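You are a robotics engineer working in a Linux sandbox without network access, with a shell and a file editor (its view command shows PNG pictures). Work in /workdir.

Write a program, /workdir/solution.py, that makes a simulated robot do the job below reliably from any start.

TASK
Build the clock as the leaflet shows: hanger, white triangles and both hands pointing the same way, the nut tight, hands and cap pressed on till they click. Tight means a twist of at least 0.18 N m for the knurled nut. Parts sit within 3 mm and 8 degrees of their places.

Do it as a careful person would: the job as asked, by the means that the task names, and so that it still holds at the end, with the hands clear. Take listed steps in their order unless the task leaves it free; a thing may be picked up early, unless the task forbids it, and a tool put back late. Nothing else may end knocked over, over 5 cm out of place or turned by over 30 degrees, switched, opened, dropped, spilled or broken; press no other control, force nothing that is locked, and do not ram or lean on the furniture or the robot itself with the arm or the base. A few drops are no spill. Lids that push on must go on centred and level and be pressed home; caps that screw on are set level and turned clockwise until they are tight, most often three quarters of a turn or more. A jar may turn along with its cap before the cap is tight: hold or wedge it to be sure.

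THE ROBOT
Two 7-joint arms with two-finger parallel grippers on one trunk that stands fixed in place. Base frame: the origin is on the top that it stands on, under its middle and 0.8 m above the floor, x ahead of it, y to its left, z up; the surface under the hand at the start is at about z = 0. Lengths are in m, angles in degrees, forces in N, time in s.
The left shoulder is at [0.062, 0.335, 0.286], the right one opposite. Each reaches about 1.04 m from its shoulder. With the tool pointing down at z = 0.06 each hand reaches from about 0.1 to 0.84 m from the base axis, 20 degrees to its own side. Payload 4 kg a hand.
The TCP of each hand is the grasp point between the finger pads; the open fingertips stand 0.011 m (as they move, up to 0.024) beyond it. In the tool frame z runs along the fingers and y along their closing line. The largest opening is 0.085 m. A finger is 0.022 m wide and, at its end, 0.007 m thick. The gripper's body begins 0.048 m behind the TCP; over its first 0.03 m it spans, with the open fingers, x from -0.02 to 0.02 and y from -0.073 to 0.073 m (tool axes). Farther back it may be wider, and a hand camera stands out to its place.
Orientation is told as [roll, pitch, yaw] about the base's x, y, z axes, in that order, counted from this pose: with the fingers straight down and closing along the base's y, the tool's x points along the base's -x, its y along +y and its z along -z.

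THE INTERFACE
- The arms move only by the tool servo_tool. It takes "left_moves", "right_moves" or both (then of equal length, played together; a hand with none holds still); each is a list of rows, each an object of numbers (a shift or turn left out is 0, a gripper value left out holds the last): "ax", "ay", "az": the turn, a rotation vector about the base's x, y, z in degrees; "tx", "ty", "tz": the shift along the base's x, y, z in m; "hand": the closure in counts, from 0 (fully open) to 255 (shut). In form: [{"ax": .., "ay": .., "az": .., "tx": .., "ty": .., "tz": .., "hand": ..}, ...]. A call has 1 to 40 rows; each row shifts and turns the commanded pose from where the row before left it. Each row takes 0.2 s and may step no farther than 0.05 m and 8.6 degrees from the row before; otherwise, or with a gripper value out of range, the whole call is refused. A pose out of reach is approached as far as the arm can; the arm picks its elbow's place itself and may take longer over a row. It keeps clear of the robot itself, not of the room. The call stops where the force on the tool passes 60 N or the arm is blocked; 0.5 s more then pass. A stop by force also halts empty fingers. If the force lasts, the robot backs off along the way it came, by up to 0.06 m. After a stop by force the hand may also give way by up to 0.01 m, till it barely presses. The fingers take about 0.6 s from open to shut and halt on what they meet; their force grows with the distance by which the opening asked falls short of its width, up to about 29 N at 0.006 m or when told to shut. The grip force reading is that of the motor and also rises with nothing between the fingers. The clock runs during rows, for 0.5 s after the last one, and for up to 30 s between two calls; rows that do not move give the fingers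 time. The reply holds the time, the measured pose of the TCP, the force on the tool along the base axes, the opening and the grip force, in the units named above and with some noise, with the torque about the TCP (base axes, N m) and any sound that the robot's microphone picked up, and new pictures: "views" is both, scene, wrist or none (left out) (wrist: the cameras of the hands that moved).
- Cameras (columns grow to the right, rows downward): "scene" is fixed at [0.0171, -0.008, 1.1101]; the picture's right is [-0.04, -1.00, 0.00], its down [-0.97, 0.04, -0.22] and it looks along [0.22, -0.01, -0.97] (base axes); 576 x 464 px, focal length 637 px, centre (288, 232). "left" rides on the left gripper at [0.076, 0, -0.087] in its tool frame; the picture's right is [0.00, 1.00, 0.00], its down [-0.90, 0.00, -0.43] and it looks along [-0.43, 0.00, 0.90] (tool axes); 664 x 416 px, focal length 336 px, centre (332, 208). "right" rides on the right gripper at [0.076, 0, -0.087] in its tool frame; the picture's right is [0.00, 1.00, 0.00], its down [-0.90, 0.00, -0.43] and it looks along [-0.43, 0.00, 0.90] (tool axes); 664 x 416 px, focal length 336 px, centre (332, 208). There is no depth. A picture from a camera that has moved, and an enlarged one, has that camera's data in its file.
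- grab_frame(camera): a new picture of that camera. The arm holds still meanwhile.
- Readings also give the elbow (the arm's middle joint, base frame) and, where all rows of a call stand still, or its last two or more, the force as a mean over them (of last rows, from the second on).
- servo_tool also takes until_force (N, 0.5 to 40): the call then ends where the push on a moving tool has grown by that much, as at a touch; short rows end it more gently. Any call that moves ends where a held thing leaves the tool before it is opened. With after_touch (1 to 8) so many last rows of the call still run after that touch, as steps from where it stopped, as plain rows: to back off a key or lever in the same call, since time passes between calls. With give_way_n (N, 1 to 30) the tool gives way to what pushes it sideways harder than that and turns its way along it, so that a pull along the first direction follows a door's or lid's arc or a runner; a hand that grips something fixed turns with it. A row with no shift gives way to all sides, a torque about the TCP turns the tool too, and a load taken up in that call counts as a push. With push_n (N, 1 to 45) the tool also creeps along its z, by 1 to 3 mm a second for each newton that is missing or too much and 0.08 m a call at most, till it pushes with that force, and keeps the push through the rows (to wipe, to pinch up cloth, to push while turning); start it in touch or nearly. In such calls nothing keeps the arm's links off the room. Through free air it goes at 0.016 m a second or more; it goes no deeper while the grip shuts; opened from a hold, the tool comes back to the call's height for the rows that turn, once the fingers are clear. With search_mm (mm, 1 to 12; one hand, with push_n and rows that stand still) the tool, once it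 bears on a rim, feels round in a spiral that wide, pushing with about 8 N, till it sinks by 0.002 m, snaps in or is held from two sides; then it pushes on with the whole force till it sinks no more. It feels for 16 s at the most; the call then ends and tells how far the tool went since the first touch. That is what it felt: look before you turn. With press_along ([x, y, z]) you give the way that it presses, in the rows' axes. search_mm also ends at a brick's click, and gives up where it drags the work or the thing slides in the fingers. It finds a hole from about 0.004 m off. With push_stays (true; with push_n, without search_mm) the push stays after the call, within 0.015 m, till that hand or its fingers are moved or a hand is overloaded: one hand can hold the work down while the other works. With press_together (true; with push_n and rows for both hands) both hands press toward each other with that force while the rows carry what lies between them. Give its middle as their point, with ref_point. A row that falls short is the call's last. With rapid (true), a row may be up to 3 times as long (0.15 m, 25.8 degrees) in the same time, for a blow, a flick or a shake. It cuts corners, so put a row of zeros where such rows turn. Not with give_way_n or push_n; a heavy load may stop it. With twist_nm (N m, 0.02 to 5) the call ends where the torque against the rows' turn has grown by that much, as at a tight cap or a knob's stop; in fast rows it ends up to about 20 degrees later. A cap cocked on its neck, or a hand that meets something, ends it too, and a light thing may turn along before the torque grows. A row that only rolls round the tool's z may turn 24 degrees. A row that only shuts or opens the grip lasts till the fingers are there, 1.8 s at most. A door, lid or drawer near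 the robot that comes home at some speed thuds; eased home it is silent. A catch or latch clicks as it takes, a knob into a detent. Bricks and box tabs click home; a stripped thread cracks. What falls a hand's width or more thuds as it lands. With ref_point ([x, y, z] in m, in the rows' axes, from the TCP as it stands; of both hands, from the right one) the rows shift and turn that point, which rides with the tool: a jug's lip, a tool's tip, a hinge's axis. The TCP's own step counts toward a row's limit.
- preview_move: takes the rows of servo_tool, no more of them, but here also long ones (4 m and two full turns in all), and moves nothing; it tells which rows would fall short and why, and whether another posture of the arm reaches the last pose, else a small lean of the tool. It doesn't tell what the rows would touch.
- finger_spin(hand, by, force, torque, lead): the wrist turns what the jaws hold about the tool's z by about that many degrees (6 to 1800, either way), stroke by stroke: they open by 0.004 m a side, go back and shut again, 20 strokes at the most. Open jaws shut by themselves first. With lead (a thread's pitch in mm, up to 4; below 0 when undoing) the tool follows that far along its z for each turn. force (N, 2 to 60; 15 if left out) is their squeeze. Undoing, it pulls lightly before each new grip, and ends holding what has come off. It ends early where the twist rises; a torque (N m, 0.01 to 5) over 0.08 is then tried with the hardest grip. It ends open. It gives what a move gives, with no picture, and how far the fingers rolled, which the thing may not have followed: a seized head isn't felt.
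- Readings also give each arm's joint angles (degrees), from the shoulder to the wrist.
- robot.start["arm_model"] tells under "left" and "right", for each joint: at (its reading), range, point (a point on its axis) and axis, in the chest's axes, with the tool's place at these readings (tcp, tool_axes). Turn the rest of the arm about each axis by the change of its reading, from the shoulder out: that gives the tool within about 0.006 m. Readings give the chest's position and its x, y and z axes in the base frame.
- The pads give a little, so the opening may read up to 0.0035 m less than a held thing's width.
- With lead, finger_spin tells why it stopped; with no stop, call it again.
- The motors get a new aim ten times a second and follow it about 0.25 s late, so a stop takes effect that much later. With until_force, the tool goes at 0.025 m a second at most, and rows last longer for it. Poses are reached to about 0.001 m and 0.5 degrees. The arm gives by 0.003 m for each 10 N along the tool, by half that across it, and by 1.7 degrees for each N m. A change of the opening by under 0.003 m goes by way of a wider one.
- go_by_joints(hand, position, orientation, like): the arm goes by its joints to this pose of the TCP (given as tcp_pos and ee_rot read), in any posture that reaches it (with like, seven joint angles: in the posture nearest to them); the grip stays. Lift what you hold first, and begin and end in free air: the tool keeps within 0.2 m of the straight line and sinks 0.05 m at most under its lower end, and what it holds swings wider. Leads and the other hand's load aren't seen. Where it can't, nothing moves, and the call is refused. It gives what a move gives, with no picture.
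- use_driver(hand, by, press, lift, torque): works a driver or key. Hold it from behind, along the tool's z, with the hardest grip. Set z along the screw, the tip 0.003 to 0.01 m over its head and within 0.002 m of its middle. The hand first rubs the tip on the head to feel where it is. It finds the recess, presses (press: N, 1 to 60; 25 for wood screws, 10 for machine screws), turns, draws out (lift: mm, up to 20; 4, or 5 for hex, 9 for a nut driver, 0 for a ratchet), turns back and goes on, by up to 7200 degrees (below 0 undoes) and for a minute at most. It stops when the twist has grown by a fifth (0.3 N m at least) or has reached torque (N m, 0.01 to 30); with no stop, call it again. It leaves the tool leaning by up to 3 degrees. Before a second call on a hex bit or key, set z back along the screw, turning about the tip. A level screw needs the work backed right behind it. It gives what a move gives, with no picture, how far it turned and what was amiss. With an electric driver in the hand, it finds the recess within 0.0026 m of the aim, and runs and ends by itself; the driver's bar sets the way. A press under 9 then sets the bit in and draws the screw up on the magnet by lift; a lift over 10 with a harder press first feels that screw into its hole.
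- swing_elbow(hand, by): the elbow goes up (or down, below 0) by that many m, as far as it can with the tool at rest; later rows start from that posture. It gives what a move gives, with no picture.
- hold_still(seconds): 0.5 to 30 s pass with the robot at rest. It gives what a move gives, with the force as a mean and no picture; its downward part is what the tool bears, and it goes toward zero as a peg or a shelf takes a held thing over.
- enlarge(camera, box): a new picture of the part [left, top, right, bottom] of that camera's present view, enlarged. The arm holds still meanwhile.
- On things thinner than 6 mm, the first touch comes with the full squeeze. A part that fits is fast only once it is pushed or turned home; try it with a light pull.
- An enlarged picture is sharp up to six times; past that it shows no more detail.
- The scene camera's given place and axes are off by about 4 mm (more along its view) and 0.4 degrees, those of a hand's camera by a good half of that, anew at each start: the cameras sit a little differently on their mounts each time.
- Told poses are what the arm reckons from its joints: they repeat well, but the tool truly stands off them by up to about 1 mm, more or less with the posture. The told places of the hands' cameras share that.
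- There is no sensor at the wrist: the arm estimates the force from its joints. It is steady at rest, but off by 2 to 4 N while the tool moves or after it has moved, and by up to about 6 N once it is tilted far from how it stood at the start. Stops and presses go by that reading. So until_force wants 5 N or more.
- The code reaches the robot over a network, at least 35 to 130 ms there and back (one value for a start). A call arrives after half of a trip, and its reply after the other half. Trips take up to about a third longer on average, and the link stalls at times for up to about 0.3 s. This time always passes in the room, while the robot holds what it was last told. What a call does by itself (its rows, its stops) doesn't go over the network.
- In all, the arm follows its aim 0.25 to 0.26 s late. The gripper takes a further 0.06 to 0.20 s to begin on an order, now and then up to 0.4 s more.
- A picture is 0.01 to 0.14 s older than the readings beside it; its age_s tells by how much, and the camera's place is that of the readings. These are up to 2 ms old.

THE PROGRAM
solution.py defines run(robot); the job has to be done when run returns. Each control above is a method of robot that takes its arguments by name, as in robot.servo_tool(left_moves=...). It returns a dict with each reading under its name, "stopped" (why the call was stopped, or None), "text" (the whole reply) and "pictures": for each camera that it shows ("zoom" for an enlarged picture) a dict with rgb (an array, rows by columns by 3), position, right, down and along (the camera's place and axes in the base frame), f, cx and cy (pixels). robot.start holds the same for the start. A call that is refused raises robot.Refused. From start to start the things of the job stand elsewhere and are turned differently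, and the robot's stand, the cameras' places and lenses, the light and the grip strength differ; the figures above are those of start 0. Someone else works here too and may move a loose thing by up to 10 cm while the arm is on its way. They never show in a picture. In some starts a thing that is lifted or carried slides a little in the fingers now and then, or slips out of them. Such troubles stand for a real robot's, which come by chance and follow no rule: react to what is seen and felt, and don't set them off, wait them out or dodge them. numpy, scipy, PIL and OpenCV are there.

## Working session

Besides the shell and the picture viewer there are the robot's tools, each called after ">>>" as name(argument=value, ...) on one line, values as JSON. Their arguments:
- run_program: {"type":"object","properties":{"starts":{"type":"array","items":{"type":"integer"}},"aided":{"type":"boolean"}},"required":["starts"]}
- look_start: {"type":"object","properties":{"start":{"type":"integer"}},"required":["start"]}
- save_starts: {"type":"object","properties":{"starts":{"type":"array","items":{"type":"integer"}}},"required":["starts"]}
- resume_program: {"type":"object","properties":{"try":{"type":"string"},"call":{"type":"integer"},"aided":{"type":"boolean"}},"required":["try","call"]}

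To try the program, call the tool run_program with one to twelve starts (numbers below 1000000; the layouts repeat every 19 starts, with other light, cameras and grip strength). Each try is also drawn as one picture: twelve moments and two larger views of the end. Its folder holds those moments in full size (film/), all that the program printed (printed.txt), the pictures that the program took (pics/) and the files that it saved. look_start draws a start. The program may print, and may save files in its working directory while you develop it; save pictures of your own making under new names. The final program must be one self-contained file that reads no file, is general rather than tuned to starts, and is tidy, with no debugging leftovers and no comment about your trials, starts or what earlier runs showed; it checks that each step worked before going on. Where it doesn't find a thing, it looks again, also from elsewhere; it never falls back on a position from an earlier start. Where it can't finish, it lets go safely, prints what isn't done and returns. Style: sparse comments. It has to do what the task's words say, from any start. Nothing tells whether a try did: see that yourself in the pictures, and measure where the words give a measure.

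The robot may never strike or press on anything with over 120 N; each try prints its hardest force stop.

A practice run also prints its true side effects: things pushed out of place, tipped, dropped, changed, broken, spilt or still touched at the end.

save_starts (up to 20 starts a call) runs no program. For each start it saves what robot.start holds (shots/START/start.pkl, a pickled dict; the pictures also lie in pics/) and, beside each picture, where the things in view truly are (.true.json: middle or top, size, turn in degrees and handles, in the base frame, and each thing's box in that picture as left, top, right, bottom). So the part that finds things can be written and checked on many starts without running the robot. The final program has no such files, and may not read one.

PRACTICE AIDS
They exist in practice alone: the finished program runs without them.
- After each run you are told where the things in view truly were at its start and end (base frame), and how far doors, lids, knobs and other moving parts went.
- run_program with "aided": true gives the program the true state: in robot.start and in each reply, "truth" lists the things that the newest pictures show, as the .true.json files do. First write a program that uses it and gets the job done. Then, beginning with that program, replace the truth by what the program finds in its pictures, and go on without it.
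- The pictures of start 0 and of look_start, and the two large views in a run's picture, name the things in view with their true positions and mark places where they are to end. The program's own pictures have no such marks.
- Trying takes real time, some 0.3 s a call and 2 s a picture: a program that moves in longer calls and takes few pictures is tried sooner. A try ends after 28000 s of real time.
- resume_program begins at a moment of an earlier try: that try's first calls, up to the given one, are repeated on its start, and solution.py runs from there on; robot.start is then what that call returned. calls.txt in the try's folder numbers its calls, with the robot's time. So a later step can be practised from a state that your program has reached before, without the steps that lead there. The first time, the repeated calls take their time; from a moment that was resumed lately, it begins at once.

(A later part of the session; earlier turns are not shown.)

```bash
cd /workdir; cat src/e_hands.py
```

```text
# ---------------------------------------------------------------- moving about, looking and handling

class Slipped(Exception):
    """The part is no longer between the fingers."""


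SURE = .68


class Hands:
    def __init__(self, robot):
        self.link = Link(robot)
        self.arms = [Arm(self.link, name) for name in ('left', 'right')]
        self.bench = None
        self.shunned = []

    def other(self, arm):
        return self.arms[arm is self.arms[0]]

    # moving

    def is_clear(self, arm, pose, solids):
        points = pose(np.r_[gripper(round(arm.gap, 2))[0][::3], arm.load])
        if self.bench is None:
            return points[:, 2].min() > .29
        return (points[:, 2].min() > .088 and distance(solids, points).min() > .014
                and self.bench.clutter.distance(points).min() > .02)

    def route(self, arm, goal, q):
        """The way the joints would take by turning evenly, raised or pushed out where something stands in it."""
        start, solids = Pose(arm.aim, arm.aim_R), self.bench.things() if self.bench else []
        n = max(2, math.ceil(np.abs(q - arm.q).max() / 7), math.ceil(norm(goal.p - start.p) / .025))
        shares = np.linspace(0, 1, n + 1)
        path = [Pose(*arm.forward(arm.q + t * (q - arm.q))[:2]) for t in shares]
        misses = [np.r_[want.p - got.p, turn_between(got.R, want.R)] for want, got in ((start, path[0]), (goal, path[-1]))]
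        fixes = [(1 - t) * misses[0] + t * misses[1] for t in shares]
        path = [Pose(pose.p + fix[:3], turn(fix[3:]) @ pose.R) for pose, fix in zip(path, fixes)]
        detours = [way * k * .015 for way in (Z, X) for k in range(17)]
        lifts = np.array([next((d for d in detours if self.is_clear(arm, Pose(pose.p + d, pose.R), solids)), 0 * Z)
                          for pose in path])
        lifts = ndimage.uniform_filter1d(ndimage.maximum_filter1d(lifts, 5, 0), 3, 0)
        return [Pose(pose.p + lift, pose.R) for pose, lift in zip(path, lifts)] + [goal]

    def travel(self, arm, p, R):
        q = effort(arm, p, R)[1]
        if q is None:
            return False
        if arm.follow(self.route(arm, Pose(p, R), q)):
            arm.trim()
            return True
        self.check_grip(arm)
        arm.line(at_height(arm.p, max(arm.p[2], .24)))
        above = at_height(p, max(p[2], .24))
        q = effort(arm, above, R)[1]
        arrived = q is not None and arm.swing(above, R, q) and arm.line(p)
        self.check_grip(arm)
        return arrived

    def perch(self, arm, p, yaws, lean=0):
        """Brings the hand to a place, turned whichever of the given ways is easiest."""
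        turns = sorted((tool(yaw, lean) for yaw in yaws), key=lambda R: effort(arm, p, R)[0])
        return any(self.travel(arm, p, R) for R in turns[:3])

    def park(self, arm):
        if not arm.parked:
            arm.parked = self.perch(arm, vec(.19, .55 * arm.side, .34), arm.side * vec(150, 90, 30))

    def use(self, arm):
        self.park(self.other(arm))
        return arm

    def nearest_arm(self, p):
        return max(self.arms, key=lambda arm: arm.side * p[1] - .08 * arm.parked)

    def check_grip(self, arm):
        if len(arm.load) and arm.gap < arm.least_gap:
            raise Slipped

    # looking

    def look(self, arm, at=None, span=.06, under_face=False):
        view = arm.look(at, span)
        if arm.ground is None and at is None:
            arm.ground = view.table_tint
        for link in finger_links(round(arm.gap, 3)):
            view.hide(arm.pose(link))
        if under_face:
            view.hide(self.bench.face(np.concatenate([np.c_[oval(.073, .106), np.full(28, z)] for z in (0, .006)])))
        return view

    def recognise(self, view, kind, middle, radius):
        """Finds a part in an enlarged picture; one that lies flat is put at the height of what it lies on."""
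        fit = identify(view, kind, middle, radius)
        pose = fit.pose
        if kind.two_sided and pose.tilt > 90:
            pose = pose @ Pose(kind.height * Z, turn(X, 180))
        if not kind.length:
            pose = Pose(pose.p, align(Z, pose.axis))
        if fit.support < .4 or 10 < pose.tilt < (180 if kind.length else 170):
            centre = pose(kind.middle)
            return Fit(pose, fit.support * (centre[2] > -.008), fit.gain)
        R = pose.upright().R if pose.tilt < 90 else turn(X, 180)
        centre = pose(kind.middle)
        levels = self.bench.levels(centre) + self.bench.levels(pose(kind.length / 2 * X))
        level = min(levels, key=lambda z: abs(z + kind.height / 2 - centre[2]))
        centre = view.on_level(view.project(centre), level + kind.height / 2)
        flat = refine([view], kind.shape, Pose(centre - R @ kind.middle, R), (3, 3, .1, 0, 0, 5 * bool(kind.length)))
        near = abs(centre[2] - pose(kind.middle)[2]) < .025 * norm(centre - view.camera.p) + .002
        return flat if near or flat.support > .85 * fit.support else Fit(pose, .85 * fit.support, fit.gain)

    def scan(self, arm, kinds, on_face=False, alone=.5):
        """Takes a wide picture, and an enlarged one of each patch in it that might be a part not yet found."""
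        bench, close_ups = self.bench, []
        view = self.look(arm, under_face=not on_face)
        for kind in sorted(kinds, key=lambda k: -k.size):
            extent = .4 * kind.length, 1.4 * (kind.length + kind.width + kind.height / 2)
            for p in blobs(view, kind.colours, kind.area, extent, .07 if on_face else .012, 0 if on_face else alone):
                known = [s for part in bench.parts if part.trust > SURE for s in part.solids()]
                if not self.missing(kind) or not bench.could_lie_at(p) or distance(known + MAST, p[None])[0] < .005:
                    continue
                if on_face and norm((p - bench.frame.p)[:2]) > .11:
                    continue
                close = next((c for at, c in close_ups if norm(at - p) < .01), None)
                if close is None:
                    close = self.look(arm, p, .085, not on_face)
                    close_ups.append((p, close))
                fit = self.recognise(close, kind, p, .008 + .55 * kind.length)
                print(f'   scan {kind.name} {p.round(3)} s{fit.support:.2f} g{fit.gain:.0f} t{fit.pose.tilt:.0f}')  #dbg
                part = Part(kind, fit.pose, fit.support)
                if fit.support > .6 and fit.gain > 12 and bench.could_rest(part):
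                    self.note(part)
        return view

    def note(self, part):
        """Enters a part in the list, which keeps of each kind only as many as the kit has, the likeliest ones."""
        kept = [p for p in self.bench.parts if p is not part and (p.placed or norm(p.middle - part.middle) > .008)]
        same = sorted((p for p in kept + [part] if p.kind is part.kind), key=lambda p: -p.trust)
        self.bench.parts = [p for p in kept + [part] if p not in same[LOOSE.get(part.kind, 1):]]

    def missing(self, kind, trust=SURE):
        return sum(part.kind is kind and part.trust > trust for part in self.bench.parts) < LOOSE.get(kind, 1)

    def search(self, kind, around):
        """Looks for a part that is not where it was, first close by and then all over the bench."""
        near = at_height(np.clip(around, (.2, -.4, 0), (self.bench.frame.p[0] + .1, .4, 1)), .27)
        stands = [(near, yaw, False) for yaw in (0, 180)] + [(at_height(self.bench.frame.p, .25), 180, True)]
        stands += [(vec(x, y, .32), yaw, False) for y in sorted((-.3, -.1, .1, .3), key=lambda y: abs(y - around[1]))
                   for x, yaw in ((.19, 0), (.39, 180))]
        stands += [(self.bench.face(vec(x, y, .1)), yaw, False)
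                   for x, y, yaw in ((-.1, 0, 0), (0, -.13, 90), (0, .13, -90), (.07, 0, 180))]
        for p, yaw, on_face in stands:
            arm = self.use(self.nearest_arm(p))
            arm.set_gap(.085)
            if self.perch(arm, p, (yaw, yaw + 25, yaw - 25), 8 * (yaw == 0)):
                self.scan(arm, [kind], on_face, .2)
            if not self.missing(kind):
                break
        return not self.missing(kind, 0)

    def spot(self, arm, part):
        """A fresh look at a part from close by; False if it isn't there."""
        kind = part.kind
        view = self.look(arm, part.pose(kind.middle + kind.length / 3 * X), .045 + .8 * kind.length,
                         part.middle[2] < self.bench.face.p[2])
        fit = self.recognise(view, kind, part.middle, .016)
        print(f'   spot {kind.name} {fit.pose.p.round(4)} s{fit.support:.2f} t{fit.pose.tilt:.0f}')  #dbg
        DEBUG('spot', view, kind.shape, fit)  #dbg
        if fit.support > .5:
            part.pose, part.support = fit.pose, fit.support
            self.note(part)
        return fit.support > .5

    def in_hand(self, arm, kind, held):
        """Where the part now sits in the tool's axes."""
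        self.check_grip(arm)
        view = arm.look(arm.pose(held(kind.middle + kind.length / 3 * X)), .04 + .7 * kind.length)
        tool_pose, pivot = arm.pose, Pose(held(kind.middle))
        swings = [turn(Y, a) @ turn(held.axis, b) for a in (0, -10, 10, -22, 22, -36, 36)
                  for b in ((0, -4, 4, -9, 9) if kind.length else (0,))]
        poses = [tool_pose @ Pose(pivot.p, R) @ pivot.inverse() @ held for R in swings]
        starts = sweep(view, kind.shape, poses[:1], .006) + sweep(view, kind.shape, poses[1:], .008)[:2]
        spin = 8 * bool(kind.length)
        steady = refine([view], kind.shape, starts[0][1], (4, .5, 1, 0, 0, spin), frame=tool_pose.R)
        free = max((refine([view], kind.shape, pose, (4, .5, 3, .5, 10, spin), frame=tool_pose.R) for _, pose in starts),
                   key=lambda fit: fit.gain)
        turned = angle(free.pose.axis, steady.pose.axis) > (1 if kind.length else 3) and free.support > steady.support + .04
        fit = free if turned else steady
        if kind.bore:
            start = sweep(view, kind.bore, [fit.pose], .002, .0002)[0][1]
            hole = refine([view], kind.bore, start, (1, 1, .1, 0, 0, 0), (.5, .4, .3), tool_pose.R)
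            print(f'   bore {(tool_pose.local(hole.pose.p) * 1e3).round(1)} s{hole.support:.2f}')  #dbg
            fit = hole if hole.support > .5 else fit
        a, b = tool_pose.inverse() @ steady.pose, tool_pose.inverse() @ free.pose  #dbg
        print(f'   hand {kind.name} was {(held.p*1e3).round(1)} steady {(a.p*1e3).round(1)} s{steady.support:.2f} free {(b.p*1e3).round(1)} s{free.support:.2f} turn {angle(a.axis, b.axis):.1f} gap {arm.gap}')  #dbg
        DEBUG('hand', view, kind.shape, fit)  #dbg
        held = tool_pose.inverse() @ fit.pose if fit.support > .45 else held
        arm.load = held(kind.points)
        return held

    # handling

    def pick(self, part, goal=None):
        """Takes a part up. Returns the grasp and the part's pose in the tool, or None if it must be tried anew."""
        kind, grasp = part.kind, None
        for _ in range(4):
            before, grasp = grasp, plan_grasp(self.bench, self.arms, part, goal, self.shunned, present=grasp)
            if grasp is None:
                return self.make_room(part)
            arm = self.use(grasp.arm)
            print(f'  grasp {kind.name} {arm.name} cost {grasp.cost:.1f} direct {grasp.direct} slant {angle(-grasp.pose.axis, Z):.0f} yaw {grasp.pose.yaw:.0f} open {grasp.opening} p {grasp.pose.p.round(4)}')  #dbg
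            if before and before.arm is arm and norm(turn_between(before.pose.R, grasp.pose.R)) < 25:
                break
            arm.set_gap(grasp.opening)
            if not self.travel(arm, grasp.hover, grasp.pose.R):
                return self.shun(part, grasp)
            if not self.spot(arm, part):
                return self.miss(part, grasp)
        else:
            return None
        if grasp.opening != before.opening:
            arm.set_gap(grasp.opening)
        if not (arm.line(grasp.hover, grasp.pose.R) and arm.can_go(grasp.pose.p) and arm.line(grasp.back(.035))):
            arm.line(grasp.hover)
            return self.shun(part, grasp)
        planned = part.pose
        if not self.spot(arm, part) or norm(part.pose.p - planned.p) > .005 or angle(part.pose.axis, planned.axis) > 12:
            arm.line(grasp.hover)
            return None
        grasp.pose = part.pose @ planned.inverse() @ grasp.pose
        way = grasp.pose.axis
        arm.trim()
        creep({arm: grasp.pose}, way, [.012])
        thin = kind.height < .005 and (arm.pose(tip_length(kind.width) * Z) + .012 * way - part.pose.p)[2] > kind.tips + .002
        if arm.touch_down(grasp.back(-.003 * thin) - arm.aim, 7, .009):
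            if (grasp.pose.p - arm.p) @ way > .003:
                arm.line(grasp.hover)
                return self.shun(part, grasp)
            arm.shift(-way * .0015)
        arm.set_gap(kind.width - kind.squeeze)
        held = arm.pose.inverse() @ part.pose
        axis = unit(held.axis * (1, 0, 1))
        R = align(held.axis, axis) @ held.R
        held = Pose(held(kind.middle) * (1, 0, 1) - R @ kind.middle, R)
        arm.load, arm.least_gap = held(kind.points), kind.width - .7 * kind.squeeze
        print(f'   gripped gap {arm.gap} force {arm.reading("grasp_force")} at {(arm.p - grasp.pose.p).round(4)}')  #dbg
        if not arm.least_gap < arm.gap < kind.width + .003:
            self.let_go(arm, grasp.opening, grasp.hover)
            return None
        self.bench.parts.remove(part)
        arm.line(grasp.back(.012), step=.006) and arm.line(grasp.hover, step=.03)
        return grasp, self.in_hand(arm, kind, held)

    def shun(self, part, grasp):
        print('  shun')  #dbg
        self.shunned.append((part.middle, grasp.pose.R))

    def miss(self, part, grasp):
        self.shun(part, grasp)
        self.bench.parts.remove(part)
        self.search(part.kind, part.middle)

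    def make_room(self, part):
        """No grip is free: moves the nearest loose neighbour away, or lets the shunned grips be tried again."""
        near = [p for p in self.bench.parts if p is not part and not p.placed and p.kind in LOOSE
                and distance(p.solids(), part.middle[None])[0] < .05
                and plan_grasp(self.bench, self.arms, p, shunned=self.shunned)]
        if near:
            self.move_aside(min(near, key=lambda p: distance(p.solids(), part.middle[None])[0]))
        elif self.shunned:
            self.shunned = []
        else:
            raise Failed(f'the {part.kind.name} lies where no hand can take it')

    def let_go(self, arm, gap, back_to):
        arm.load = arm.load[:0]
        arm.set_gap(gap)
        arm.line(arm.aim + .012 * unit(back_to - arm.aim), step=.006)
        arm.line(back_to)

    def set_down(self, arm, kind, held):
        pose = plan_set_down(self.bench, arm, kind, held)
        if pose is None or not self.travel(arm, pose.p + .1 * Z, pose.R):
            raise Failed(f'no free place for the {kind.name}')
        held_now = self.in_hand(arm, kind, held)
        sag = (pose(held(kind.points)) - pose(held_now(kind.points)))[:, 2].max()
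        arm.line(pose.p + (.006 + max(sag, 0)) * Z, step=.03)
        self.check_grip(arm)
        if arm.touch_down(-(.009 + max(sag, 0)) * Z, 5):
            arm.shift(.0013 * Z)
        self.note(Part(kind, arm.pose @ held_now))
        print(f'  set down {kind.name} {(arm.pose @ held_now).p.round(4)} tilt {(arm.pose @ held_now).tilt:.0f} short {(arm.p - pose.p)[2]:.4f}')  #dbg
        self.let_go(arm, kind.width + .012, arm.aim - .04 * pose.axis + .07 * Z)

    def recover(self, kind):
        """After a slip: looks for the part from where it fell."""
        arm = next(arm for arm in self.arms if len(arm.load))
        print(f'the {kind.name} slipped out of the {arm.name} hand')
        arm.load, fell = arm.load[:0], arm.p
        arm.sync()
        arm.line(at_height(arm.p, max(arm.p[2], .15)))
        self.search(kind, fell)

    def move_aside(self, part):
        try:
            if taken := self.pick(part):
                self.set_down(taken[0].arm, part.kind, taken[1])
        except Slipped:
            self.recover(part.kind)

    def fetch(self, kind, goal):
        """Gets a part into a hand, gripped along its axis; one that lies badly is first set down better."""
        for _ in range(12):
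            if not self.bench.loose(kind) and not self.search(kind, goal.p):
                raise Failed(f'the {kind.name} is nowhere to be seen')
            part = min(self.bench.loose(kind), key=lambda p: norm(p.middle - goal.p) + (p.trust < SURE))
            if taken := self.pick(part, goal):
                grasp, held = taken
                if grasp.direct:
                    return grasp.arm, held
                self.set_down(grasp.arm, kind, held)
        raise Failed(f'the {kind.name} could not be picked up')
```

```bash
cd /workdir; cat src/c_arm.py src/a_base.py
```

```text
# ---------------------------------------------------------------- the arms

class Link:
    """The line to the robot; keeps the newest readings."""

    def __init__(self, robot):
        self.robot = robot
        self.readings = dict(robot.start)
        self.sounds = []

    def call(self, name, **arguments):
        reply = getattr(self.robot, name)(**arguments)
        if name != 'preview_move':
            self.readings.update(reply)
            self.sounds += re.findall(r'heard: ([^;\n]*)', reply['text'])
            if reply['stopped']: print('   stop', name, reply['stopped'][:110])  #dbg
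        return reply

    def move_together(self, targets, step=.04, **options):
        """Straight lines for one or both arms; targets maps each arm to its place and orientation."""
        shifts = {arm: np.r_[p - arm.aim, turn_between(arm.aim_R, R)] for arm, (p, R) in targets.items()}
        for arm in targets:
            arm.parked = False
        n = max(max(math.ceil(norm(s[:3]) / step), math.ceil(norm(s[3:]) / 8), 1) for s in shifts.values())
        for first in range(0, n, 39):
            count = min(39, n - first)
            still = [{}] if first + count == n and not options else []
            reply = self.call('servo_tool', **options, **{
                arm.name + '_moves': [row(s / n)] * count + still for arm, s in shifts.items()})
            if reply['stopped'] or 'out of reach' in reply['text']:
                for arm, s in shifts.items():
                    way = unit(s[:3])
                    on_line = "row's line" in (reply['stopped'] or '')
                    arm.aim = arm.aim + way * (way @ (arm.p - arm.aim)) if on_line else arm.p
                    arm.aim_R = arm.aim_R if on_line and norm(s[3:]) < .1 else arm.R
                return False, reply
        for arm, (p, R) in targets.items():
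            arm.aim, arm.aim_R = np.array(p, float), R
        return True, reply


def row(shift):
    return dict(zip(('tx', 'ty', 'tz', 'ax', 'ay', 'az'), map(float, shift)))


class Arm:
    def __init__(self, link, name):
        self.link, self.name = link, name
        self.side = 1 if name == 'left' else -1
        model = link.readings['arm_model'][name]
        chest = np.array(link.readings['chest position'])
        self.at, self.range = np.array(model['at']), np.array(model['range'])
        self.points = np.array(model['point']) + chest
        self.axes = np.array([unit(np.array(a)) for a in model['axis']])
        self.tcp, self.tool_axes = np.array(model['tcp']) + chest, np.array(model['tool_axes']).T
        _, self.upright, joints, axes = self.forward(np.zeros(7))
        self.signs = np.sign([a[1 if i % 2 else 2] for i, a in enumerate(axes)])
        self.shoulder = at_height(joints[0], joints[1][2])
        self.lengths = np.diff([*joints[1::2, 2], self.forward(np.zeros(7))[0][2]])
        self.mount, self.ground = np.zeros(6), None
        self.load, self.least_gap = np.zeros((0, 3)), 0
        self.parked = False
        self.sync()
        self.lens = View(link.readings['pictures'][name], self.mount)
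        self.brackets = [self.pose.inverse() @ self.lens.told]

    p = property(lambda self: np.array(self.reading('tcp_pos')))
    q = property(lambda self: np.array(self.reading('joint angles')))
    gap = property(lambda self: self.reading('finger_gap'))
    force = property(lambda self: np.array(self.reading('ft_force')))
    R = property(lambda self: Rotation.from_euler('xyz', self.reading('ee_rot'), degrees=True).as_matrix() @ DOWN)
    pose = property(lambda self: Pose(self.p, self.R))

    @property
    def bracket(self):
        """The camera's told pose in the tool's axes. The first sample is taken before the arm has come to rest."""
        samples = self.brackets[1:] or self.brackets
        return Pose(np.mean([b.p for b in samples], 0), Rotation.from_matrix([b.R for b in samples]).mean().as_matrix())

    def reading(self, key):
        return self.link.readings[f'{self.name}_{key}']

    def sync(self):
        self.aim, self.aim_R = self.p, self.R

    def trim(self):
        """In free air: takes the aim to be near where the tool is, so that the next move makes up for the error."""
        self.aim = self.aim + .7 * (self.p - self.aim)

    def forward(self, q):
        R, t, joints, axes = np.eye(3), np.zeros(3), [], []
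        for point, axis, change in zip(self.points, self.axes, q - self.at):
            joints.append(R @ point + t)
            axes.append(R @ axis)
            step = turn(axis, change)
            R, t = R @ step, t + R @ (point - step @ point)
        return R @ self.tcp + t, R @ self.tool_axes, np.array(joints), np.array(axes)

    def postures(self, p, R, swivels=(0, 20, -20, 45, -45)):
        """Joint angles that reach a pose, as (strain, angles), the easiest first."""
        upper, fore, hand = self.lengths
        wrist = p - hand * R[:, 2] - self.shoulder
        n, far = unit(wrist), norm(wrist)
        if not .2 < far < .71:
            return []
        along = (upper ** 2 - fore ** 2 + far ** 2) / (2 * far)
        found = []
        for swivel in swivels:
            elbow = n * along + turn(n, swivel) @ unit(Z - n * n[2]) * math.sqrt(upper ** 2 - along ** 2)
            s = 1 if elbow[:2] @ wrist[:2] >= 0 else -1
            a = [heading(s * elbow), s * angle(Z, elbow)]
            F = turn(Z, a[0]) @ turn(Y, a[1])
            forearm = F.T @ (wrist - elbow)
            a += [heading(forearm), angle(Z, forearm)]
            M = (F @ turn(Z, a[2]) @ turn(Y, a[3])).T @ R @ self.upright.T
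            s = 1 if M[0, 2] >= -.3 * abs(M[1, 2]) else -1
            a += [heading(s * M[:, 2]), s * angle(Z, M[:, 2]), heading(s * M[2] * [-1, 1, 1])]
            q = self.signs * a
            room = np.minimum(q - self.range[:, 0], self.range[:, 1] - q)
            if room.min() > 3:
                strain = abs(swivel) / 40 + np.sum(np.maximum(0, 20 - room)) / 20 + max(0, 18 - abs(q[5])) / 12
                found.append((strain, q))
        return sorted(found, key=lambda f: f[0])

    def line(self, p, R=None, step=.04, **options):
        R = self.aim_R if R is None else R
        return self.link.move_together({self: (p, R)}, step, **options)[0]

    def shift(self, by, **options):
        return self.line(self.aim + by, **options)

    def follow(self, poses):
        """Runs through the poses without stopping."""
        rows, p, R = [], self.aim, self.aim_R
        for pose in poses:
            shift = np.r_[pose.p - p, turn_between(R, pose.R)]
            n = max(math.ceil(norm(shift[:3]) / .04), math.ceil(norm(shift[3:]) / 8), 1)
            rows += [row(shift / n)] * n
            p, R = pose.p, pose.R
        self.parked = False
        for first in range(0, len(rows), 40):
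            reply = self.link.call('servo_tool', **{self.name + '_moves': rows[first:first + 40]})
            if reply['stopped'] or 'out of reach' in reply['text']:
                print('   follow', re.findall(r'.{60}out of reach.{100}', reply['text']))  #dbg
                self.sync()
                return False
        self.aim, self.aim_R = p, R
        return True

    def can_go(self, p):
        reply = self.link.call('preview_move', **{self.name + '_moves': [row(p - self.aim)]})
        if 'fall short' in reply['text']: print('   short', reply['text'][:200])  #dbg
        return 'fall short' not in reply['text']

    def swing(self, p, R, q):
        try:
            reply = self.link.call('go_by_joints', hand=self.name, position=list(map(float, p)),
                                   orientation=angles_of(R), like=list(map(float, q)))
        except self.link.robot.Refused as refusal:
            print('   refused', refusal)  #dbg
            return False
        self.parked = False
        if reply['stopped'] or norm(self.p - p) > .004:
            self.sync()
            return False
        self.aim, self.aim_R = np.array(p, float), R
        return True

    def set_gap(self, gap):
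        self.link.call('servo_tool', **{self.name + '_moves': [{'hand': counts(gap)}]})

    def touch_down(self, by, force=6, expected=math.inf, step=.002):
        """Moves on until something is met; True if it was. The force estimate wanders,
        so a touch short of the expected way counts only when it is felt twice at one place."""
        start, end, reached = self.aim, self.aim + by, -1
        for _ in range(4):
            if self.line(end, step=step, until_force=force):
                return False
            before, reached = reached, (self.p - start) @ unit(by)
            if reached > min(expected, norm(by) - .001) or reached < before + .0007:
                break
        return True

    def stir_down(self, depth, radius, force=6):
        """Sinks slowly while circling, so that a part resting on a rim finds its way in; False if it was held up."""
        turns = max(2, round(depth / .001))
        t = np.linspace(0, 1, min(6 * turns, 39) + 1)
        r = radius * np.minimum(1, np.minimum(t, 1 - t) * turns * 2)
        path = np.c_[r * np.cos(2 * np.pi * turns * t), r * np.sin(2 * np.pi * turns * t), -depth * t]
        rows = [row(shift) for shift in np.diff(path, axis=0)]
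        stopped = self.link.call('servo_tool', until_force=force, **{self.name + '_moves': rows})['stopped']
        self.aim = self.p if stopped else self.aim - depth * Z
        return not stopped

    def look(self, at=None, span=.06):
        """A picture from the hand's camera; given a place, enlarged to show about span metres round it."""
        if at is None:
            picture = self.link.call('grab_frame', camera=self.name)['pictures'][self.name]
        else:
            wide = self.lens
            wide.told = self.pose @ self.bracket
            wide.set_mount(self.mount)
            size = vec(*wide.hidden.shape[::-1])
            half = size / 2 / np.clip(size[1] / (span * wide.scale(at)), 1, 6)
            middle = np.clip(wide.project(at), half, size - half)
            box = [float(v) for v in (*(middle - half), *(middle + half))]
            picture = self.link.call('enlarge', camera=self.name, box=box)['pictures']['zoom']
        view = View(picture, self.mount, self.ground)
        settled = view.told @ self.bracket.inverse()
        self.link.readings[self.name + '_tcp_pos'] = settled.p
        self.link.readings[self.name + '_ee_rot'] = angles_of(settled.R)
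        return view


def creep(targets, way=-Z, steps=(.006, .003, 0)):
    """Brings each arm to its pose in short steps along a way, taking out the error as it goes."""
    for back in steps:
        aims = {arm: (pose.p - way * back, pose.R) for arm, pose in targets.items()}
        if not next(iter(targets)).link.move_together(aims)[0]:
            return False
        for arm in targets:
            arm.trim()
    return True


def taper(x0, x1, inner, outer0, outer1, near, far, step):
    """Points on a box that widens in y from near to far, which count back from the fingertips."""
    ticks = [np.linspace(0, 1, math.ceil(size / step) + 1) for size in (x1 - x0, outer1 - inner, far - near)]
    grid = np.stack(np.meshgrid(*ticks), -1).reshape(-1, 3)
    u, v, w = grid[(grid % 1 == 0).any(1)].T
    return np.c_[x0 + u * (x1 - x0), inner + v * (outer0 + w * (outer1 - outer0) - inner), -near - w * (far - near)]


@cache
def finger_links(gap):
    g = gap / 2
    links = [taper(-.011, .011, g, g + .007, g + .007, 0, .019, .006),
             taper(-.0135, .0135, g, g + .007, g + .02, .019, .038, .009),
             taper(-.0135, .0135, g, g + .02, g + .032, .038, .048, .012),
             taper(-.0135, .0135, g, g + .032, g + .036, .048, .064, .012),
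             taper(-.0195, .0195, g + .002, g + .011, g + .014, .0405, .064, .008)]
    return [link * (1, side, 1) + tip_length(gap) * Z for link in links for side in (1, -1)]


@cache
def gripper(gap):
    """Points on the hand, its camera and its wrist in the tool's axes, and the room that each should have."""
    body = [taper(x0, x1, -y, y, y, near, far, far / 7) + tip_length(gap) * Z for x0, x1, y, near, far in (
        (-.0195, .0195, .066, .066, .1), (-.0375, .0375, .05, .1, .15), (.035, .095, .03, .095, .135),
        (-.042, .042, .042, .15, .33))]
    points = np.concatenate(finger_links(gap) + body)
    return points, np.interp(tip_length(gap) - points[:, 2], (0, .05, .2), (.0007, .002, .012))

"""Builds the poured-paint clock of the leaflet with two arms and their hand cameras."""
import copy
import math
import re
from collections import namedtuple
from dataclasses import dataclass, field
from functools import cache, cached_property

import cv2
import numpy as np
from scipy import ndimage
from scipy.optimize import least_squares
from scipy.spatial.transform import Rotation

X, Y, Z = np.eye(3)
DOWN = np.diag([-1.0, 1.0, -1.0])


class Failed(Exception):
    """A step could not be done."""


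# ---------------------------------------------------------------- geometry

def vec(*values):
    return np.array(values, float)


def norm(v):
    return float(np.linalg.norm(v))


def unit(v):
    return v / max(norm(v), 1e-12)


def wrap(degrees):
    return (degrees + 180) % 360 - 180


def turn(axis, degrees=1.0):
    return cv2.Rodrigues(np.asarray(axis, float) * math.radians(degrees))[0]


def turn_between(R0, R1):
    return Rotation.from_matrix(R1 @ R0.T).as_rotvec(degrees=True)


def heading(v):
    return math.degrees(math.atan2(v[1], v[0]))


def angle(u, v):
    return math.degrees(math.atan2(norm(np.cross(u, v)), u @ v))


def align(u, v):
    """The shortest turn that takes direction u to direction v."""
    axis = np.cross(u, v)
    return turn(unit(axis) if norm(axis) > 1e-9 else X, angle(u, v))


def tool(yaw, lean=0.0):
    """Fingers down. A positive lean tips the tool about its closing line so that its camera rises."""
    return turn(Z, yaw) @ turn(Y, lean) @ DOWN


def angles_of(R):
    return Rotation.from_matrix(R @ DOWN).as_euler('xyz', degrees=True).tolist()


def at_height(p, z):
    return vec(p[0], p[1], z)


def tip_length(gap):
    """How far the fingertips stand beyond the TCP."""
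    return float(np.interp(gap, [0, .015, .022, .035, .045, .065, .085],
                           [.0235, .0239, .0237, .0227, .0213, .0172, .0105]))


def counts(gap):
    return round(float(np.interp(gap, [0, .0045, .0154, .0221, .032, .0451, .0653, .0851],
                                 [255, 240, 210, 190, 160, 120, 60, 0])))
```

```bash
cd /workdir; cat src/d_bench.py src/b_kit.py
```

```text
# ---------------------------------------------------------------- what stands on the bench

@dataclass
class Solid:
    """A box, or if round an upright oval cylinder."""
    pose: Pose
    half: np.ndarray
    round: bool = False

    def distance(self, points):
        local = np.abs(self.pose.local(points))
        over = local - self.half
        if self.round:
            k, slope = (np.hypot(*(local[:, :2] / self.half[:2] ** n).T) + 1e-9 for n in (1, 2))
            over = np.c_[k * (k - 1) / slope, over[:, 2]]
        return np.linalg.norm(np.maximum(over, 0), axis=1) + np.minimum(over.max(1), 0)


def block(frame, x, y, half_x, half_y, bottom, top, round=False):
    return Solid(frame @ Pose(vec(x, y, (bottom + top) / 2)), vec(half_x, half_y, (top - bottom) / 2), round)


def distance(solids, points):
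    return np.min([s.distance(points) for s in solids] + [np.ones(len(points))], 0)


BASE = Pose(np.zeros(3))
TABLE = block(BASE, 0, 0, 2, 2, -1, 0)
MAST = [block(BASE, 0, 0, .053, .053, 0, .09, True), block(BASE, -.01, 0, .087, .036, .075, .11),
        block(BASE, .012, 0, .035, .035, 0, 1.2, True)]


@dataclass(eq=False)
class Part:
    kind: Kind
    pose: Pose
    support: float = 1.0
    placed: bool = False

    middle = property(lambda self: self.pose(self.kind.middle))
    trust = property(lambda self: self.support - .15 * (10 < self.pose.tilt < 170) + self.placed)

    def solids(self):
        kind, spare = self.kind, .001 if self.placed else .003
        r = kind.width / 2 + spare
        solids = [block(self.pose, 0, 0, r, r, 0, kind.height, True)]
        if kind.length:
            solids.append(block(self.pose, kind.length / 2, 0, kind.length / 2, .012 if kind is HANGER else .006, 0, .002))
        return solids


class Clutter:
    """Cups, pots and tools beside the board: space is free where some picture shows bare table behind it."""
    CORNER, CELL, SIZE = vec(.14, -.6, .004), .006, (76, 200, 16)

    def __init__(self):
        self.seen, self.free = np.zeros((2, *self.SIZE), bool)
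        self.room = np.ones(self.SIZE, np.float32)

    def carve(self, view, board):
        cells = self.CORNER + self.CELL * np.moveaxis(np.indices(self.SIZE), 0, -1).reshape(-1, 3)
        bare = cv2.morphologyEx(view.colours['table'].astype(np.uint8), cv2.MORPH_OPEN, np.ones((3, 3), np.uint8))
        bare = cv2.morphologyEx(bare, cv2.MORPH_CLOSE, cv2.getStructuringElement(cv2.MORPH_ELLIPSE, (19, 19)))
        pixels = view.project(cells)
        x, y, _ = board.pose.local(cells).T
        shown = view.shows(pixels) & (board.distance(cells * (1, 1, 0)) > .004) & ((x < 0) | (np.abs(y) > .24))
        u, v = pixels[shown].astype(int).T
        self.seen.flat[shown] = True
        self.free.flat[np.flatnonzero(shown)[bare[v, u] > 0]] = True
        solid = np.logical_and.accumulate(self.seen & ~self.free, 2)
        self.room = (ndimage.distance_transform_edt(~solid) * self.CELL).astype(np.float32)

    def distance(self, points):
        cells = (points - self.CORNER) / self.CELL
        inside = np.clip(cells, 0, np.array(self.SIZE) - 1)
        return self.room[tuple(np.round(inside).astype(int).T)] + self.CELL * np.linalg.norm(cells - inside, axis=1)


class Bench:
    """The kit's board and all that is known to lie about; frame is the foot of the movement's shaft."""

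    def __init__(self, frame):
        self.frame = frame
        self.face = frame @ Pose(vec(.065, .2, FACE_BOTTOM))
        self.face_home = False
        self.clutter = Clutter()
        self.parts = [Part(kind, frame @ Pose(vec(x, y, BLOCK_TOP), turn(Z, 90)))
                      for kind, x, y in ((HANGER, .118, -.058), (RUBBER, -.118, .08), (STEEL, -.118, .015))]

    board = property(lambda self: block(self.frame, 0, .05, .155, .26, -.01, BOARD_TOP))

    def seat(self, z):
        return self.frame @ Pose(z * Z)

    def floors(self):
        """Surfaces whose height is known well, so that fingertips may come close."""
        return [TABLE, self.board] + [block(self.frame, *b, 0, BLOCK_TOP) for b in (
            (.118, -.035, .007, .03), (-.118, .08, .012, .014), (-.118, .015, .007, .013))]

    def fixtures(self, face=None):
        f, face = self.frame, face or self.face
        leaflet = f @ Pose(vec(.16, .06, 0), turn(Y, 23))
        return [block(f, 0, 0, .041, .063, 0, MOVEMENT_TOP), block(f, 0, 0, .004, .004, 0, .103, True),
                *(block(f, .0235, y, .0045, .0015, 0, .057) for y in (-.014, .014)),
                *(block(f, 0, y, .041, .006, 0, FACE_BOTTOM) for y in (-.057, .057)),
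                *(block(f, x, -.175, .008, .008, 0, .019, True) for x in (-.06, -.01, .04, .09)),
                block(f, .065, .2, .028, .048, 0, FACE_BOTTOM), block(face, 0, 0, .072, .105, 0, .006, True),
                block(leaflet, .08, 0, .08, .22, 0, .295), *MAST]

    def things(self, but=None, face=None):
        return self.fixtures(face) + [s for part in self.parts if part is not but for s in part.solids()]

    def levels(self, p):
        """Heights at which something flat could lie at a place."""
        found = [] if self.board.distance(at_height(p, 0)[None])[0] < -.004 else [0]
        for s in self.floors()[1:] + self.fixtures()[:-4]:
            if s.distance(at_height(p, s.pose.p[2])[None])[0] < .004:
                found.append(s.pose.p[2] + s.half[2])
        return found + [part.pose.p[2] + part.kind.height for part in self.parts
                        if part.placed and distance(part.solids(), at_height(p, part.middle[2])[None])[0] < .004]

    def loose(self, kind):
        return [part for part in self.parts if part.kind is kind and not part.placed]

    def could_lie_at(self, p):
        x, y, _ = self.frame.local(p)
        return -.04 < p[0] and abs(p[1]) < .52 and x < (.175 if abs(y - .06) < .21 else .24)

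    def could_rest(self, part):
        """Whether a part seen at this pose would lie on something, and not inside it."""
        points = part.pose(part.kind.points)
        room = distance(self.floors() + self.things(), points).min()
        return distance(self.floors() + self.fixtures(), part.middle[None])[0] > -.004 and room < .006

    def free_spots(self, size):
        """Level places with room round them, clear of the face both before and after it is fitted."""
        spots = self.frame(np.array([(x, y, BOARD_TOP) for x in np.arange(-.12, .121, .02)
                                     for y in np.arange(-.18, .281, .02)]))
        solids = self.things() + self.floors()[2:] + [block(pose, 0, 0, .085, .118, -.1, .1, True)
                                                      for pose in (self.seat(0), self.face)]
        room = distance(solids, spots + .005 * Z)
        return [(spot, r) for spot, r in zip(spots, room) if r > size]


# ---------------------------------------------------------------- choosing a grip

@dataclass
class Grasp:
    arm: Arm
    pose: Pose
    opening: float
    direct: bool
    cost: float

    def back(self, by):
        return self.pose.p - by * self.pose.R[:, 2]

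    @property
    def hover(self):
        return self.back(float(np.clip((.115 - self.pose.p[2]) / -self.pose.R[2, 2], .09, .18)))


def effort(arm, p, R):
    """The cost of bringing an arm to a pose, and the joint angles there."""
    options = [(strain + np.abs(q - arm.q)[:6].max() / 200 + abs(q[6] - arm.q[6]) / 500, q)
               for strain, q in arm.postures(p, R)]
    return min(options, key=lambda o: o[0], default=(math.inf, None))


def crowding(bench, solids, pose, opening, spared):
    """The cost of having the hand at a pose: infinite if it would touch a known thing, high if near the clutter."""
    points, room = gripper(opening)
    points, spare = pose(points), 1
    for solid in solids:
        spare = min(spare, (solid.distance(points) - room).min())
        if spare < 0:
            return math.inf
    if (distance(bench.floors(), points) - room).min() < 0:
        return math.inf
    away = np.linalg.norm(points - spared, axis=1) > .022
    clutter = (bench.clutter.distance(points) - room)[away].min()
    return np.interp(spare, (0, .002, .01), (2.2, .8, 0)) + 6 * np.clip(1 - clutter / .012, 0, 1.5)


def plan_grasp(bench, arms, part, goal=None, shunned=(), face=None, present=None):
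    """The best way to take a part. A direct grip runs along its axis, fit for assembly; any other is for moving it.
    present: a grasp that a hand already stands ready for."""
    kind, pose = part.kind, part.pose
    centre = pose(vec(.004 * (kind is HANGER), 0, np.mean(kind.grip)))
    solids = sorted((s.distance(centre[None])[0], i, s) for i, s in enumerate(bench.things(part, face)))
    solids = [s for far, _, s in solids if far < (.36 if s.pose.p[2] > .04 else .12)]
    ways = []
    for spin in range(0, 360, 180 if kind is HANGER else 10):
        leans = range(-165, 181, 15) if spin % 20 == 0 or pose.tilt > 10 else ()
        for lean, roll in [(a, b) for a in (0, 9, -9) for b in (0, 5, -5)] + [(a, 0) for a in leans if a]:
            R = pose.R @ tool(spin, lean) @ turn(X, roll)
            slant, askew = angle(-R[:, 2], Z), abs(R[2, 1])
            cost = slant / 60 + 3 * askew + abs(math.sin(math.radians(spin))) * bool(kind.length)
            cost += abs(lean) / 12 if abs(lean) < 10 else 4 + max(abs(lean) - 60, 0) / 20 + abs(lean) / 100
            cost += abs(roll) / 8 + .6 * (present is not None and norm(turn_between(present.pose.R, R)) > 4)
            if slant <= 71 and askew < (.8 if abs(lean) < 10 else .3):
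                ways.append((cost, spin, abs(lean) < 10, R))
    best = None
    for cost, spin, direct, R in sorted(ways, key=lambda w: w[0]):
        if best and cost > best.cost:
            break
        if any(norm(p - centre) < .02 and norm(turn_between(R, bad)) < 25 for p, bad in shunned):
            continue
        able = [arm for arm in arms if arm.postures(centre - .02 * R[:, 2], R) and (
            not (direct and goal and kind.length) or arm.postures(goal.p + .03 * Z, goal.R @ tool(spin)))]
        grip = able and fit_fingers(bench, solids, kind, centre, R, direct)
        if not grip:
            continue
        extra, tool_pose, opening = grip
        hidden = distance(solids, np.linspace(centre + .01 * Z, tool_pose(vec(.076, 0, -.13)), 30)).min() < 0
        for arm in able:
            grasp = Grasp(arm, tool_pose, opening, direct, cost + extra + 2 * hidden)
            grasp.cost += effort(arm, grasp.hover, R)[0] + .4 * arm.parked + max(-.8 * arm.side * centre[1], 0)
            if grasp.cost < (best.cost if best else math.inf):
                best = grasp
    return best


def fit_fingers(bench, solids, kind, centre, R, direct):
    """Where on the pads the part should lie so that the hand clears everything: a cost, the tool's pose, the opening."""
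    way_out = np.linspace(centre + .012 * Z, centre - .07 * R[:, 2], 8)
    threaded = norm((centre - bench.frame.p)[:2]) < .008
    if not threaded and distance(solids, way_out).min() < min(kind.width / 2, .007):
        return None
    deepest = np.mean(kind.grip) - kind.tips if direct else .005
    shallowest = deepest - min(.0035, kind.grip[1] - kind.tips - .0011) if direct else .0015
    floors, best = bench.floors(), None
    for extra, spare in ((0, .013), (.7, .007)):
        opening = round(kind.width + spare, 4)
        corners = np.array([(x, side * (gap / 2 + y), tip_length(gap)) for x in np.linspace(-.011, .011, 9)
                            for side in (1, -1) for y in (0, .007) for gap in (kind.width, opening)])
        for x in (0, .003, -.003, .006, -.006) + (.0085, -.0085) * (not direct):
            if best and best[0] < extra + abs(x) * 130:
                continue
            poses = [(h, Pose(centre - R @ vec(x, 0, tip_length(kind.width) - h), R))
                     for h in np.linspace(deepest, shallowest, 5)]
            poses = [(h, pose) for h, pose in poses if distance(floors, pose(corners)).min() > .0007]
            for h, pose in poses[::2] if direct else poses[:1]:
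                cost = extra + abs(x) * 130 + (deepest - h) * (900 if kind is STEEL else 250) + crowding(bench, solids, pose, opening, centre)
                if cost < (best[0] if best else math.inf):
                    best = cost, pose, opening
                if cost < math.inf:
                    break
    return best


def plan_set_down(bench, arm, kind, held):
    """The tool's pose for letting go of a part on a free spot, as near to upright as the hand can turn it."""
    opening = round(kind.width + .008, 4)
    points = gripper(opening)[0]
    stable = (0, 47, 90) if kind is STUD else (0, 90)
    ways = []
    for lean in np.arange(-44, 68, .5):
        R = tool(0, lean)
        tilt = angle(R @ held.axis, Z)
        foot, hand = (held(kind.points) @ R[2]).min(), ((points @ R[2]) - gripper(opening)[1]).min()
        drop = max(0, foot - hand)
        tipping = kind is STUD and tilt < 20
        ways.append((tilt / 45 + min(abs(tilt - s) for s in stable) / 10 + drop / (.0005 if tipping else .004),
                     lean, min(foot, hand)))
    _, lean, low = min(ways)
    options = []
    for spot, room in bench.free_spots(.02):
        for yaw in range(0, 360, 30):
            R = tool(yaw, lean)
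            p = at_height(spot - R @ held(kind.middle), spot[2] - low)
            options.append((norm(p - arm.p) * 3 + 40 * max(0, .05 - room) + angle(R[:, 0], arm.R[:, 0]) / 200, p, R))
    solids, best = bench.things(), (math.inf, None)
    for cost, p, R in sorted(options, key=lambda o: o[0]):
        if cost > best[0]:
            break
        part = Pose(p, R)(held(kind.points))
        on_board = bench.board.distance(part * (1, 1, 0) + (BOARD_TOP - .008) * Z).max() < -.005
        if on_board and distance(solids + bench.floors()[2:], part).min() > .008 and arm.postures(p, R):
            cost += effort(arm, p + .1 * Z, R)[0] + crowding(bench, solids, Pose(p + .001 * Z, R), opening, p)
            best = min(best, (cost, Pose(p, R)), key=lambda b: b[0])
    return best[1]


# ---------------------------------------------------------------- the kit

BOARD_TOP, BLOCK_TOP, MOVEMENT_TOP, FACE_BOTTOM, FACE_TOP = .009, .017, .053, .059, .065


@dataclass(eq=False)
class Kind:
    """A sort of part. Its origin is the bottom of its axis, and a blade or strap runs along its x."""
    name: str
    shape: Shape
    colours: tuple
    area: tuple  # of its patch of colour, mm2
    width: float
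    height: float
    grip: tuple  # the heights between which the pads can take it
    tips: float  # the height that the fingertips go down to
    length: float = 0.0
    two_sided: bool = False
    squeeze: float = .007
    bore: Shape = None

    middle = property(lambda self: self.height / 2 * Z)
    size = property(lambda self: max(self.width / 2, self.height / 2, self.length))

    @cached_property
    def points(self):
        turned = [np.c_[oval(r, r, n=12), np.full(12, z)] for r, z in self.shape.profile]
        flat = self.shape.lines[::4, :3]
        return np.concatenate([*turned, flat, flat * (1, 1, 0)])


def clock_hand(bore, root, knee, wide, tip):
    blade = plate([(0, -root), (knee, -wide), (tip, 0), (knee, wide), (0, root)], 0, 2)
    return Shape([(7.35, 0), (7.5, 9.5), (7.2, 10)], bore, [blade], rims=[(7.35, 0), (7.35, 10)])


HANGER = Kind('hanger', Shape(outlines=[outline([(-11.7, -11.8), (57.7, -11.8), (57.7, 11.8), (-11.7, 11.8)], 2),
                                        outline(oval(4.75, 4.75), 2), outline(oval(5.3, 5.3, (46, 0)), 2)]),
              ('grey',), (700, 2300), .024, .002, (0, .002), -.002, .058, True, bore=Shape([(11.7, 0), (11.7, 2)], 4.75, rims=[]))
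RUBBER = Kind('rubber washer', Shape([(16.85, 0), (16.85, 4)], 4.6),
              ('red',), (350, 1400), .034, .004, (0, .004), -.0005, 0, True, .0045,
              Shape([(16.85, 0), (16.85, 4)], 4.6, rims=[]))
STEEL = Kind('steel washer', Shape([(10.7, 0), (10.7, 2)], rims=[(10.7, 2), (4.8, 2)]),
             ('grey',), (130, 600), .022, .002, (0, .002), -.003, 0, True, .004)
NUT = Kind('knurled nut', Shape([(12.8, 0), (12.9, 8.5), (12.55, 9)], 4.35, rims=[(12.8, 0), (12.6, 9)]),
           ('gold', 'white'), (60, 1000), .025, .009, (0, .009), .0015, two_sided=True)
STUD = Kind('stud', Shape([(1.5, 0), (2.5, 2), (2.5, 6), (7, 6), (7, 14.6), (5.6, 16)]),
            ('grey', 'white'), (70, 420), .014, .016, (.006, .0146), .0075)
HOUR = Kind('hour hand', clock_hand(3.1, 2.05, 26.8, 5.9, 38),
            ('orange',), (70, 800), .015, .01, (0, .01), .003, .038)
MINUTE = Kind('minute hand', clock_hand(2, 2.8, 42, 4, 60),
              ('grey', 'white'), (110, 900), .015, .01, (0, .01), .003, .06)
CAP = Kind('cap', Shape([(6.5, 0), (6.5, 8), (5.2, 9.6), (3, 10.6), (0, 11)], rims=[(6.5, 0), (2, 0), (6.5, 8)]),
           ('gold',), (35, 330), .013, .011, (0, .008), .0015)
LOOSE = {NUT: 1, STUD: 4, HOUR: 1, MINUTE: 1, CAP: 1}

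SHAFT = [(4, 0), (4, 24.3), (2.8, 24.3), (2.8, 34.9), (2.1, 36), (1.6, 36), (1.6, 48.9), (.9, 50)]
MOVEMENT = Shape(SHAFT, outlines=[outline([(11.2, y - 5.05), (25.2, y), (11.2, y + 5.05)], .2) for y in (-19.6, 19.6)])
STUD_HOLES = [vec(.058, 0, 0), vec(0, -.088, 0), vec(-.058, 0, 0), vec(0, .088, 0)]
HOLE = Shape(outlines=[outline(oval(2.8, 2.8, n=20), 6)])
FACE = Shape(outlines=[outline(oval(72, 105, n=96), 4, step=5), outline([(30, -8.2), (48.5, 0), (30, 8.2)], 6.2)]
             + [outline(oval(2.8, 2.8, hole[:2] * 1000, 12), 6) for hole in STUD_HOLES])


def face_patch(hole):
    """The stud hole and the nearest stretch of the face's rim, with the hole as origin."""
    rim = outline(oval(72, 105, -1000 * hole[:2], 320), 4)
    return Shape(outlines=[rim[np.linalg.norm(rim[:, :2], axis=1) < .028], HOLE.lines, HOLE.lines])


def shaft_above(level, hub=False):
    """What still shows of the shaft when parts are stacked on it up to a height."""
    cut = (level - MOVEMENT_TOP) * 1000
    rest = [(r, z) for r, z in SHAFT if z > cut]
    return Shape([(rest[0][0], cut)] + rest, outlines=[outline(oval(7.35, 7.35), cut)] * hub, rims=rest)


def painted(view, kind):
    return np.any([view.colours[c] for c in kind.colours], 0)


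def blobs(view, colours, area, extent, level, alone=0.0):
    """Places of the patches of a colour whose area (mm2) and extent (m) lie within bounds.
    alone: the share of a patch's surroundings that must be bare wood."""
    found = []
    for colour in colours:
        mask = (view.colours[colour] & (view.hidden == 0)).astype(np.uint8)
        mask = cv2.morphologyEx(mask, cv2.MORPH_OPEN, np.ones((2, 2), np.uint8))
        _, _, stats, centres = cv2.connectedComponentsWithStats(mask)
        for (_, _, w, h, count), centre in zip(stats[1:], centres[1:]):
            p = view.on_level(centre, level)
            scale = view.scale(p)
            if area[0] < count * (1000 / scale) ** 2 < area[1] and extent[0] < max(w, h) / scale < extent[1]:
                ring = oval(.6 * w + .012 * scale, .6 * h + .012 * scale, centre)
                ring = ring[view.shows(ring)].astype(int)
                bare = view.colours['table'][ring[:, 1], ring[:, 0]].sum() / max(len(ring), 1)
                if bare >= alone:
                    found.append((-bare, len(found), p))
    return [p for *_, p in sorted(found)]


def leanings(kind):
    tilts = {0: 1, 22: 6, 45: 10, 68: 12, 90: 12}
    if not kind.two_sided:
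        tilts.update({135: 8, 180: 1})
    return [turn(turn(Z, 360 * i / n) @ Y, tilt) for tilt, n in tilts.items() for i in range(n)]


FREE = (8, 8, 8, 20, 20, 10)


def identify(view, kind, middle, radius):
    """The best pose of a part whose middle, or hub, lies within radius of a place."""
    within, shape = painted(view, kind), kind.shape
    if kind is HANGER:
        spins = [Pose(middle, turn(Z, a)) for a in range(0, 360, 6)]
        starts = [pose for _, pose in sweep(view, shape, spins, radius, .001, within)[:4]]
    else:
        poses = [Pose(middle - R @ kind.middle, R) for R in leanings(kind)]
        starts = [pose for _, pose in sweep(view, shape.body(), poses[:1], radius, within=within)
                  + sweep(view, shape.body(), poses[1:], radius, within=within)[:5]]
        if kind.length:
            hubs = starts[:1] + [refine([view], shape.body(), pose, FREE).pose for pose in starts[1:4]]
            hubs += [hub @ Pose(kind.height * Z, turn(X, 180)) for hub in hubs]
            spun = [sweep(view, shape, [hub @ Pose(0 * Z, turn(Z, a)) for a in range(0, 360, 5)], .002, .0009, within)
                    for hub in hubs]
            starts = [pose for s in spun for _, pose in s[:1]]
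    reaches = (2.5, 2, 1.5, 1, .6, .4, .25, .25) if kind.length else (1.2, .8, .6, .4, .25, .25)
    fits = [refine([view], shape, pose, FREE, reaches) for pose in starts]
    flat_bonus = .4 if kind is STEEL else .15
    best = max(fits, key=lambda fit: fit.gain + flat_bonus * abs(fit.gain) * (fit.pose.tilt < 10),
               default=Fit(Pose(middle)))
    return best if suits_colour(view, kind, best.pose) else Fit(best.pose)


def suits_colour(view, kind, pose):
    r = .38 * kind.width
    pixels = view.project(pose(np.c_[oval(r, r), np.full(28, .7 * kind.height)]))
    pixels = pixels[view.shows(pixels)]
    return len(pixels) > 6 and view.sample(painted(view, kind).astype(np.float32), pixels[None]).mean() > .4
```

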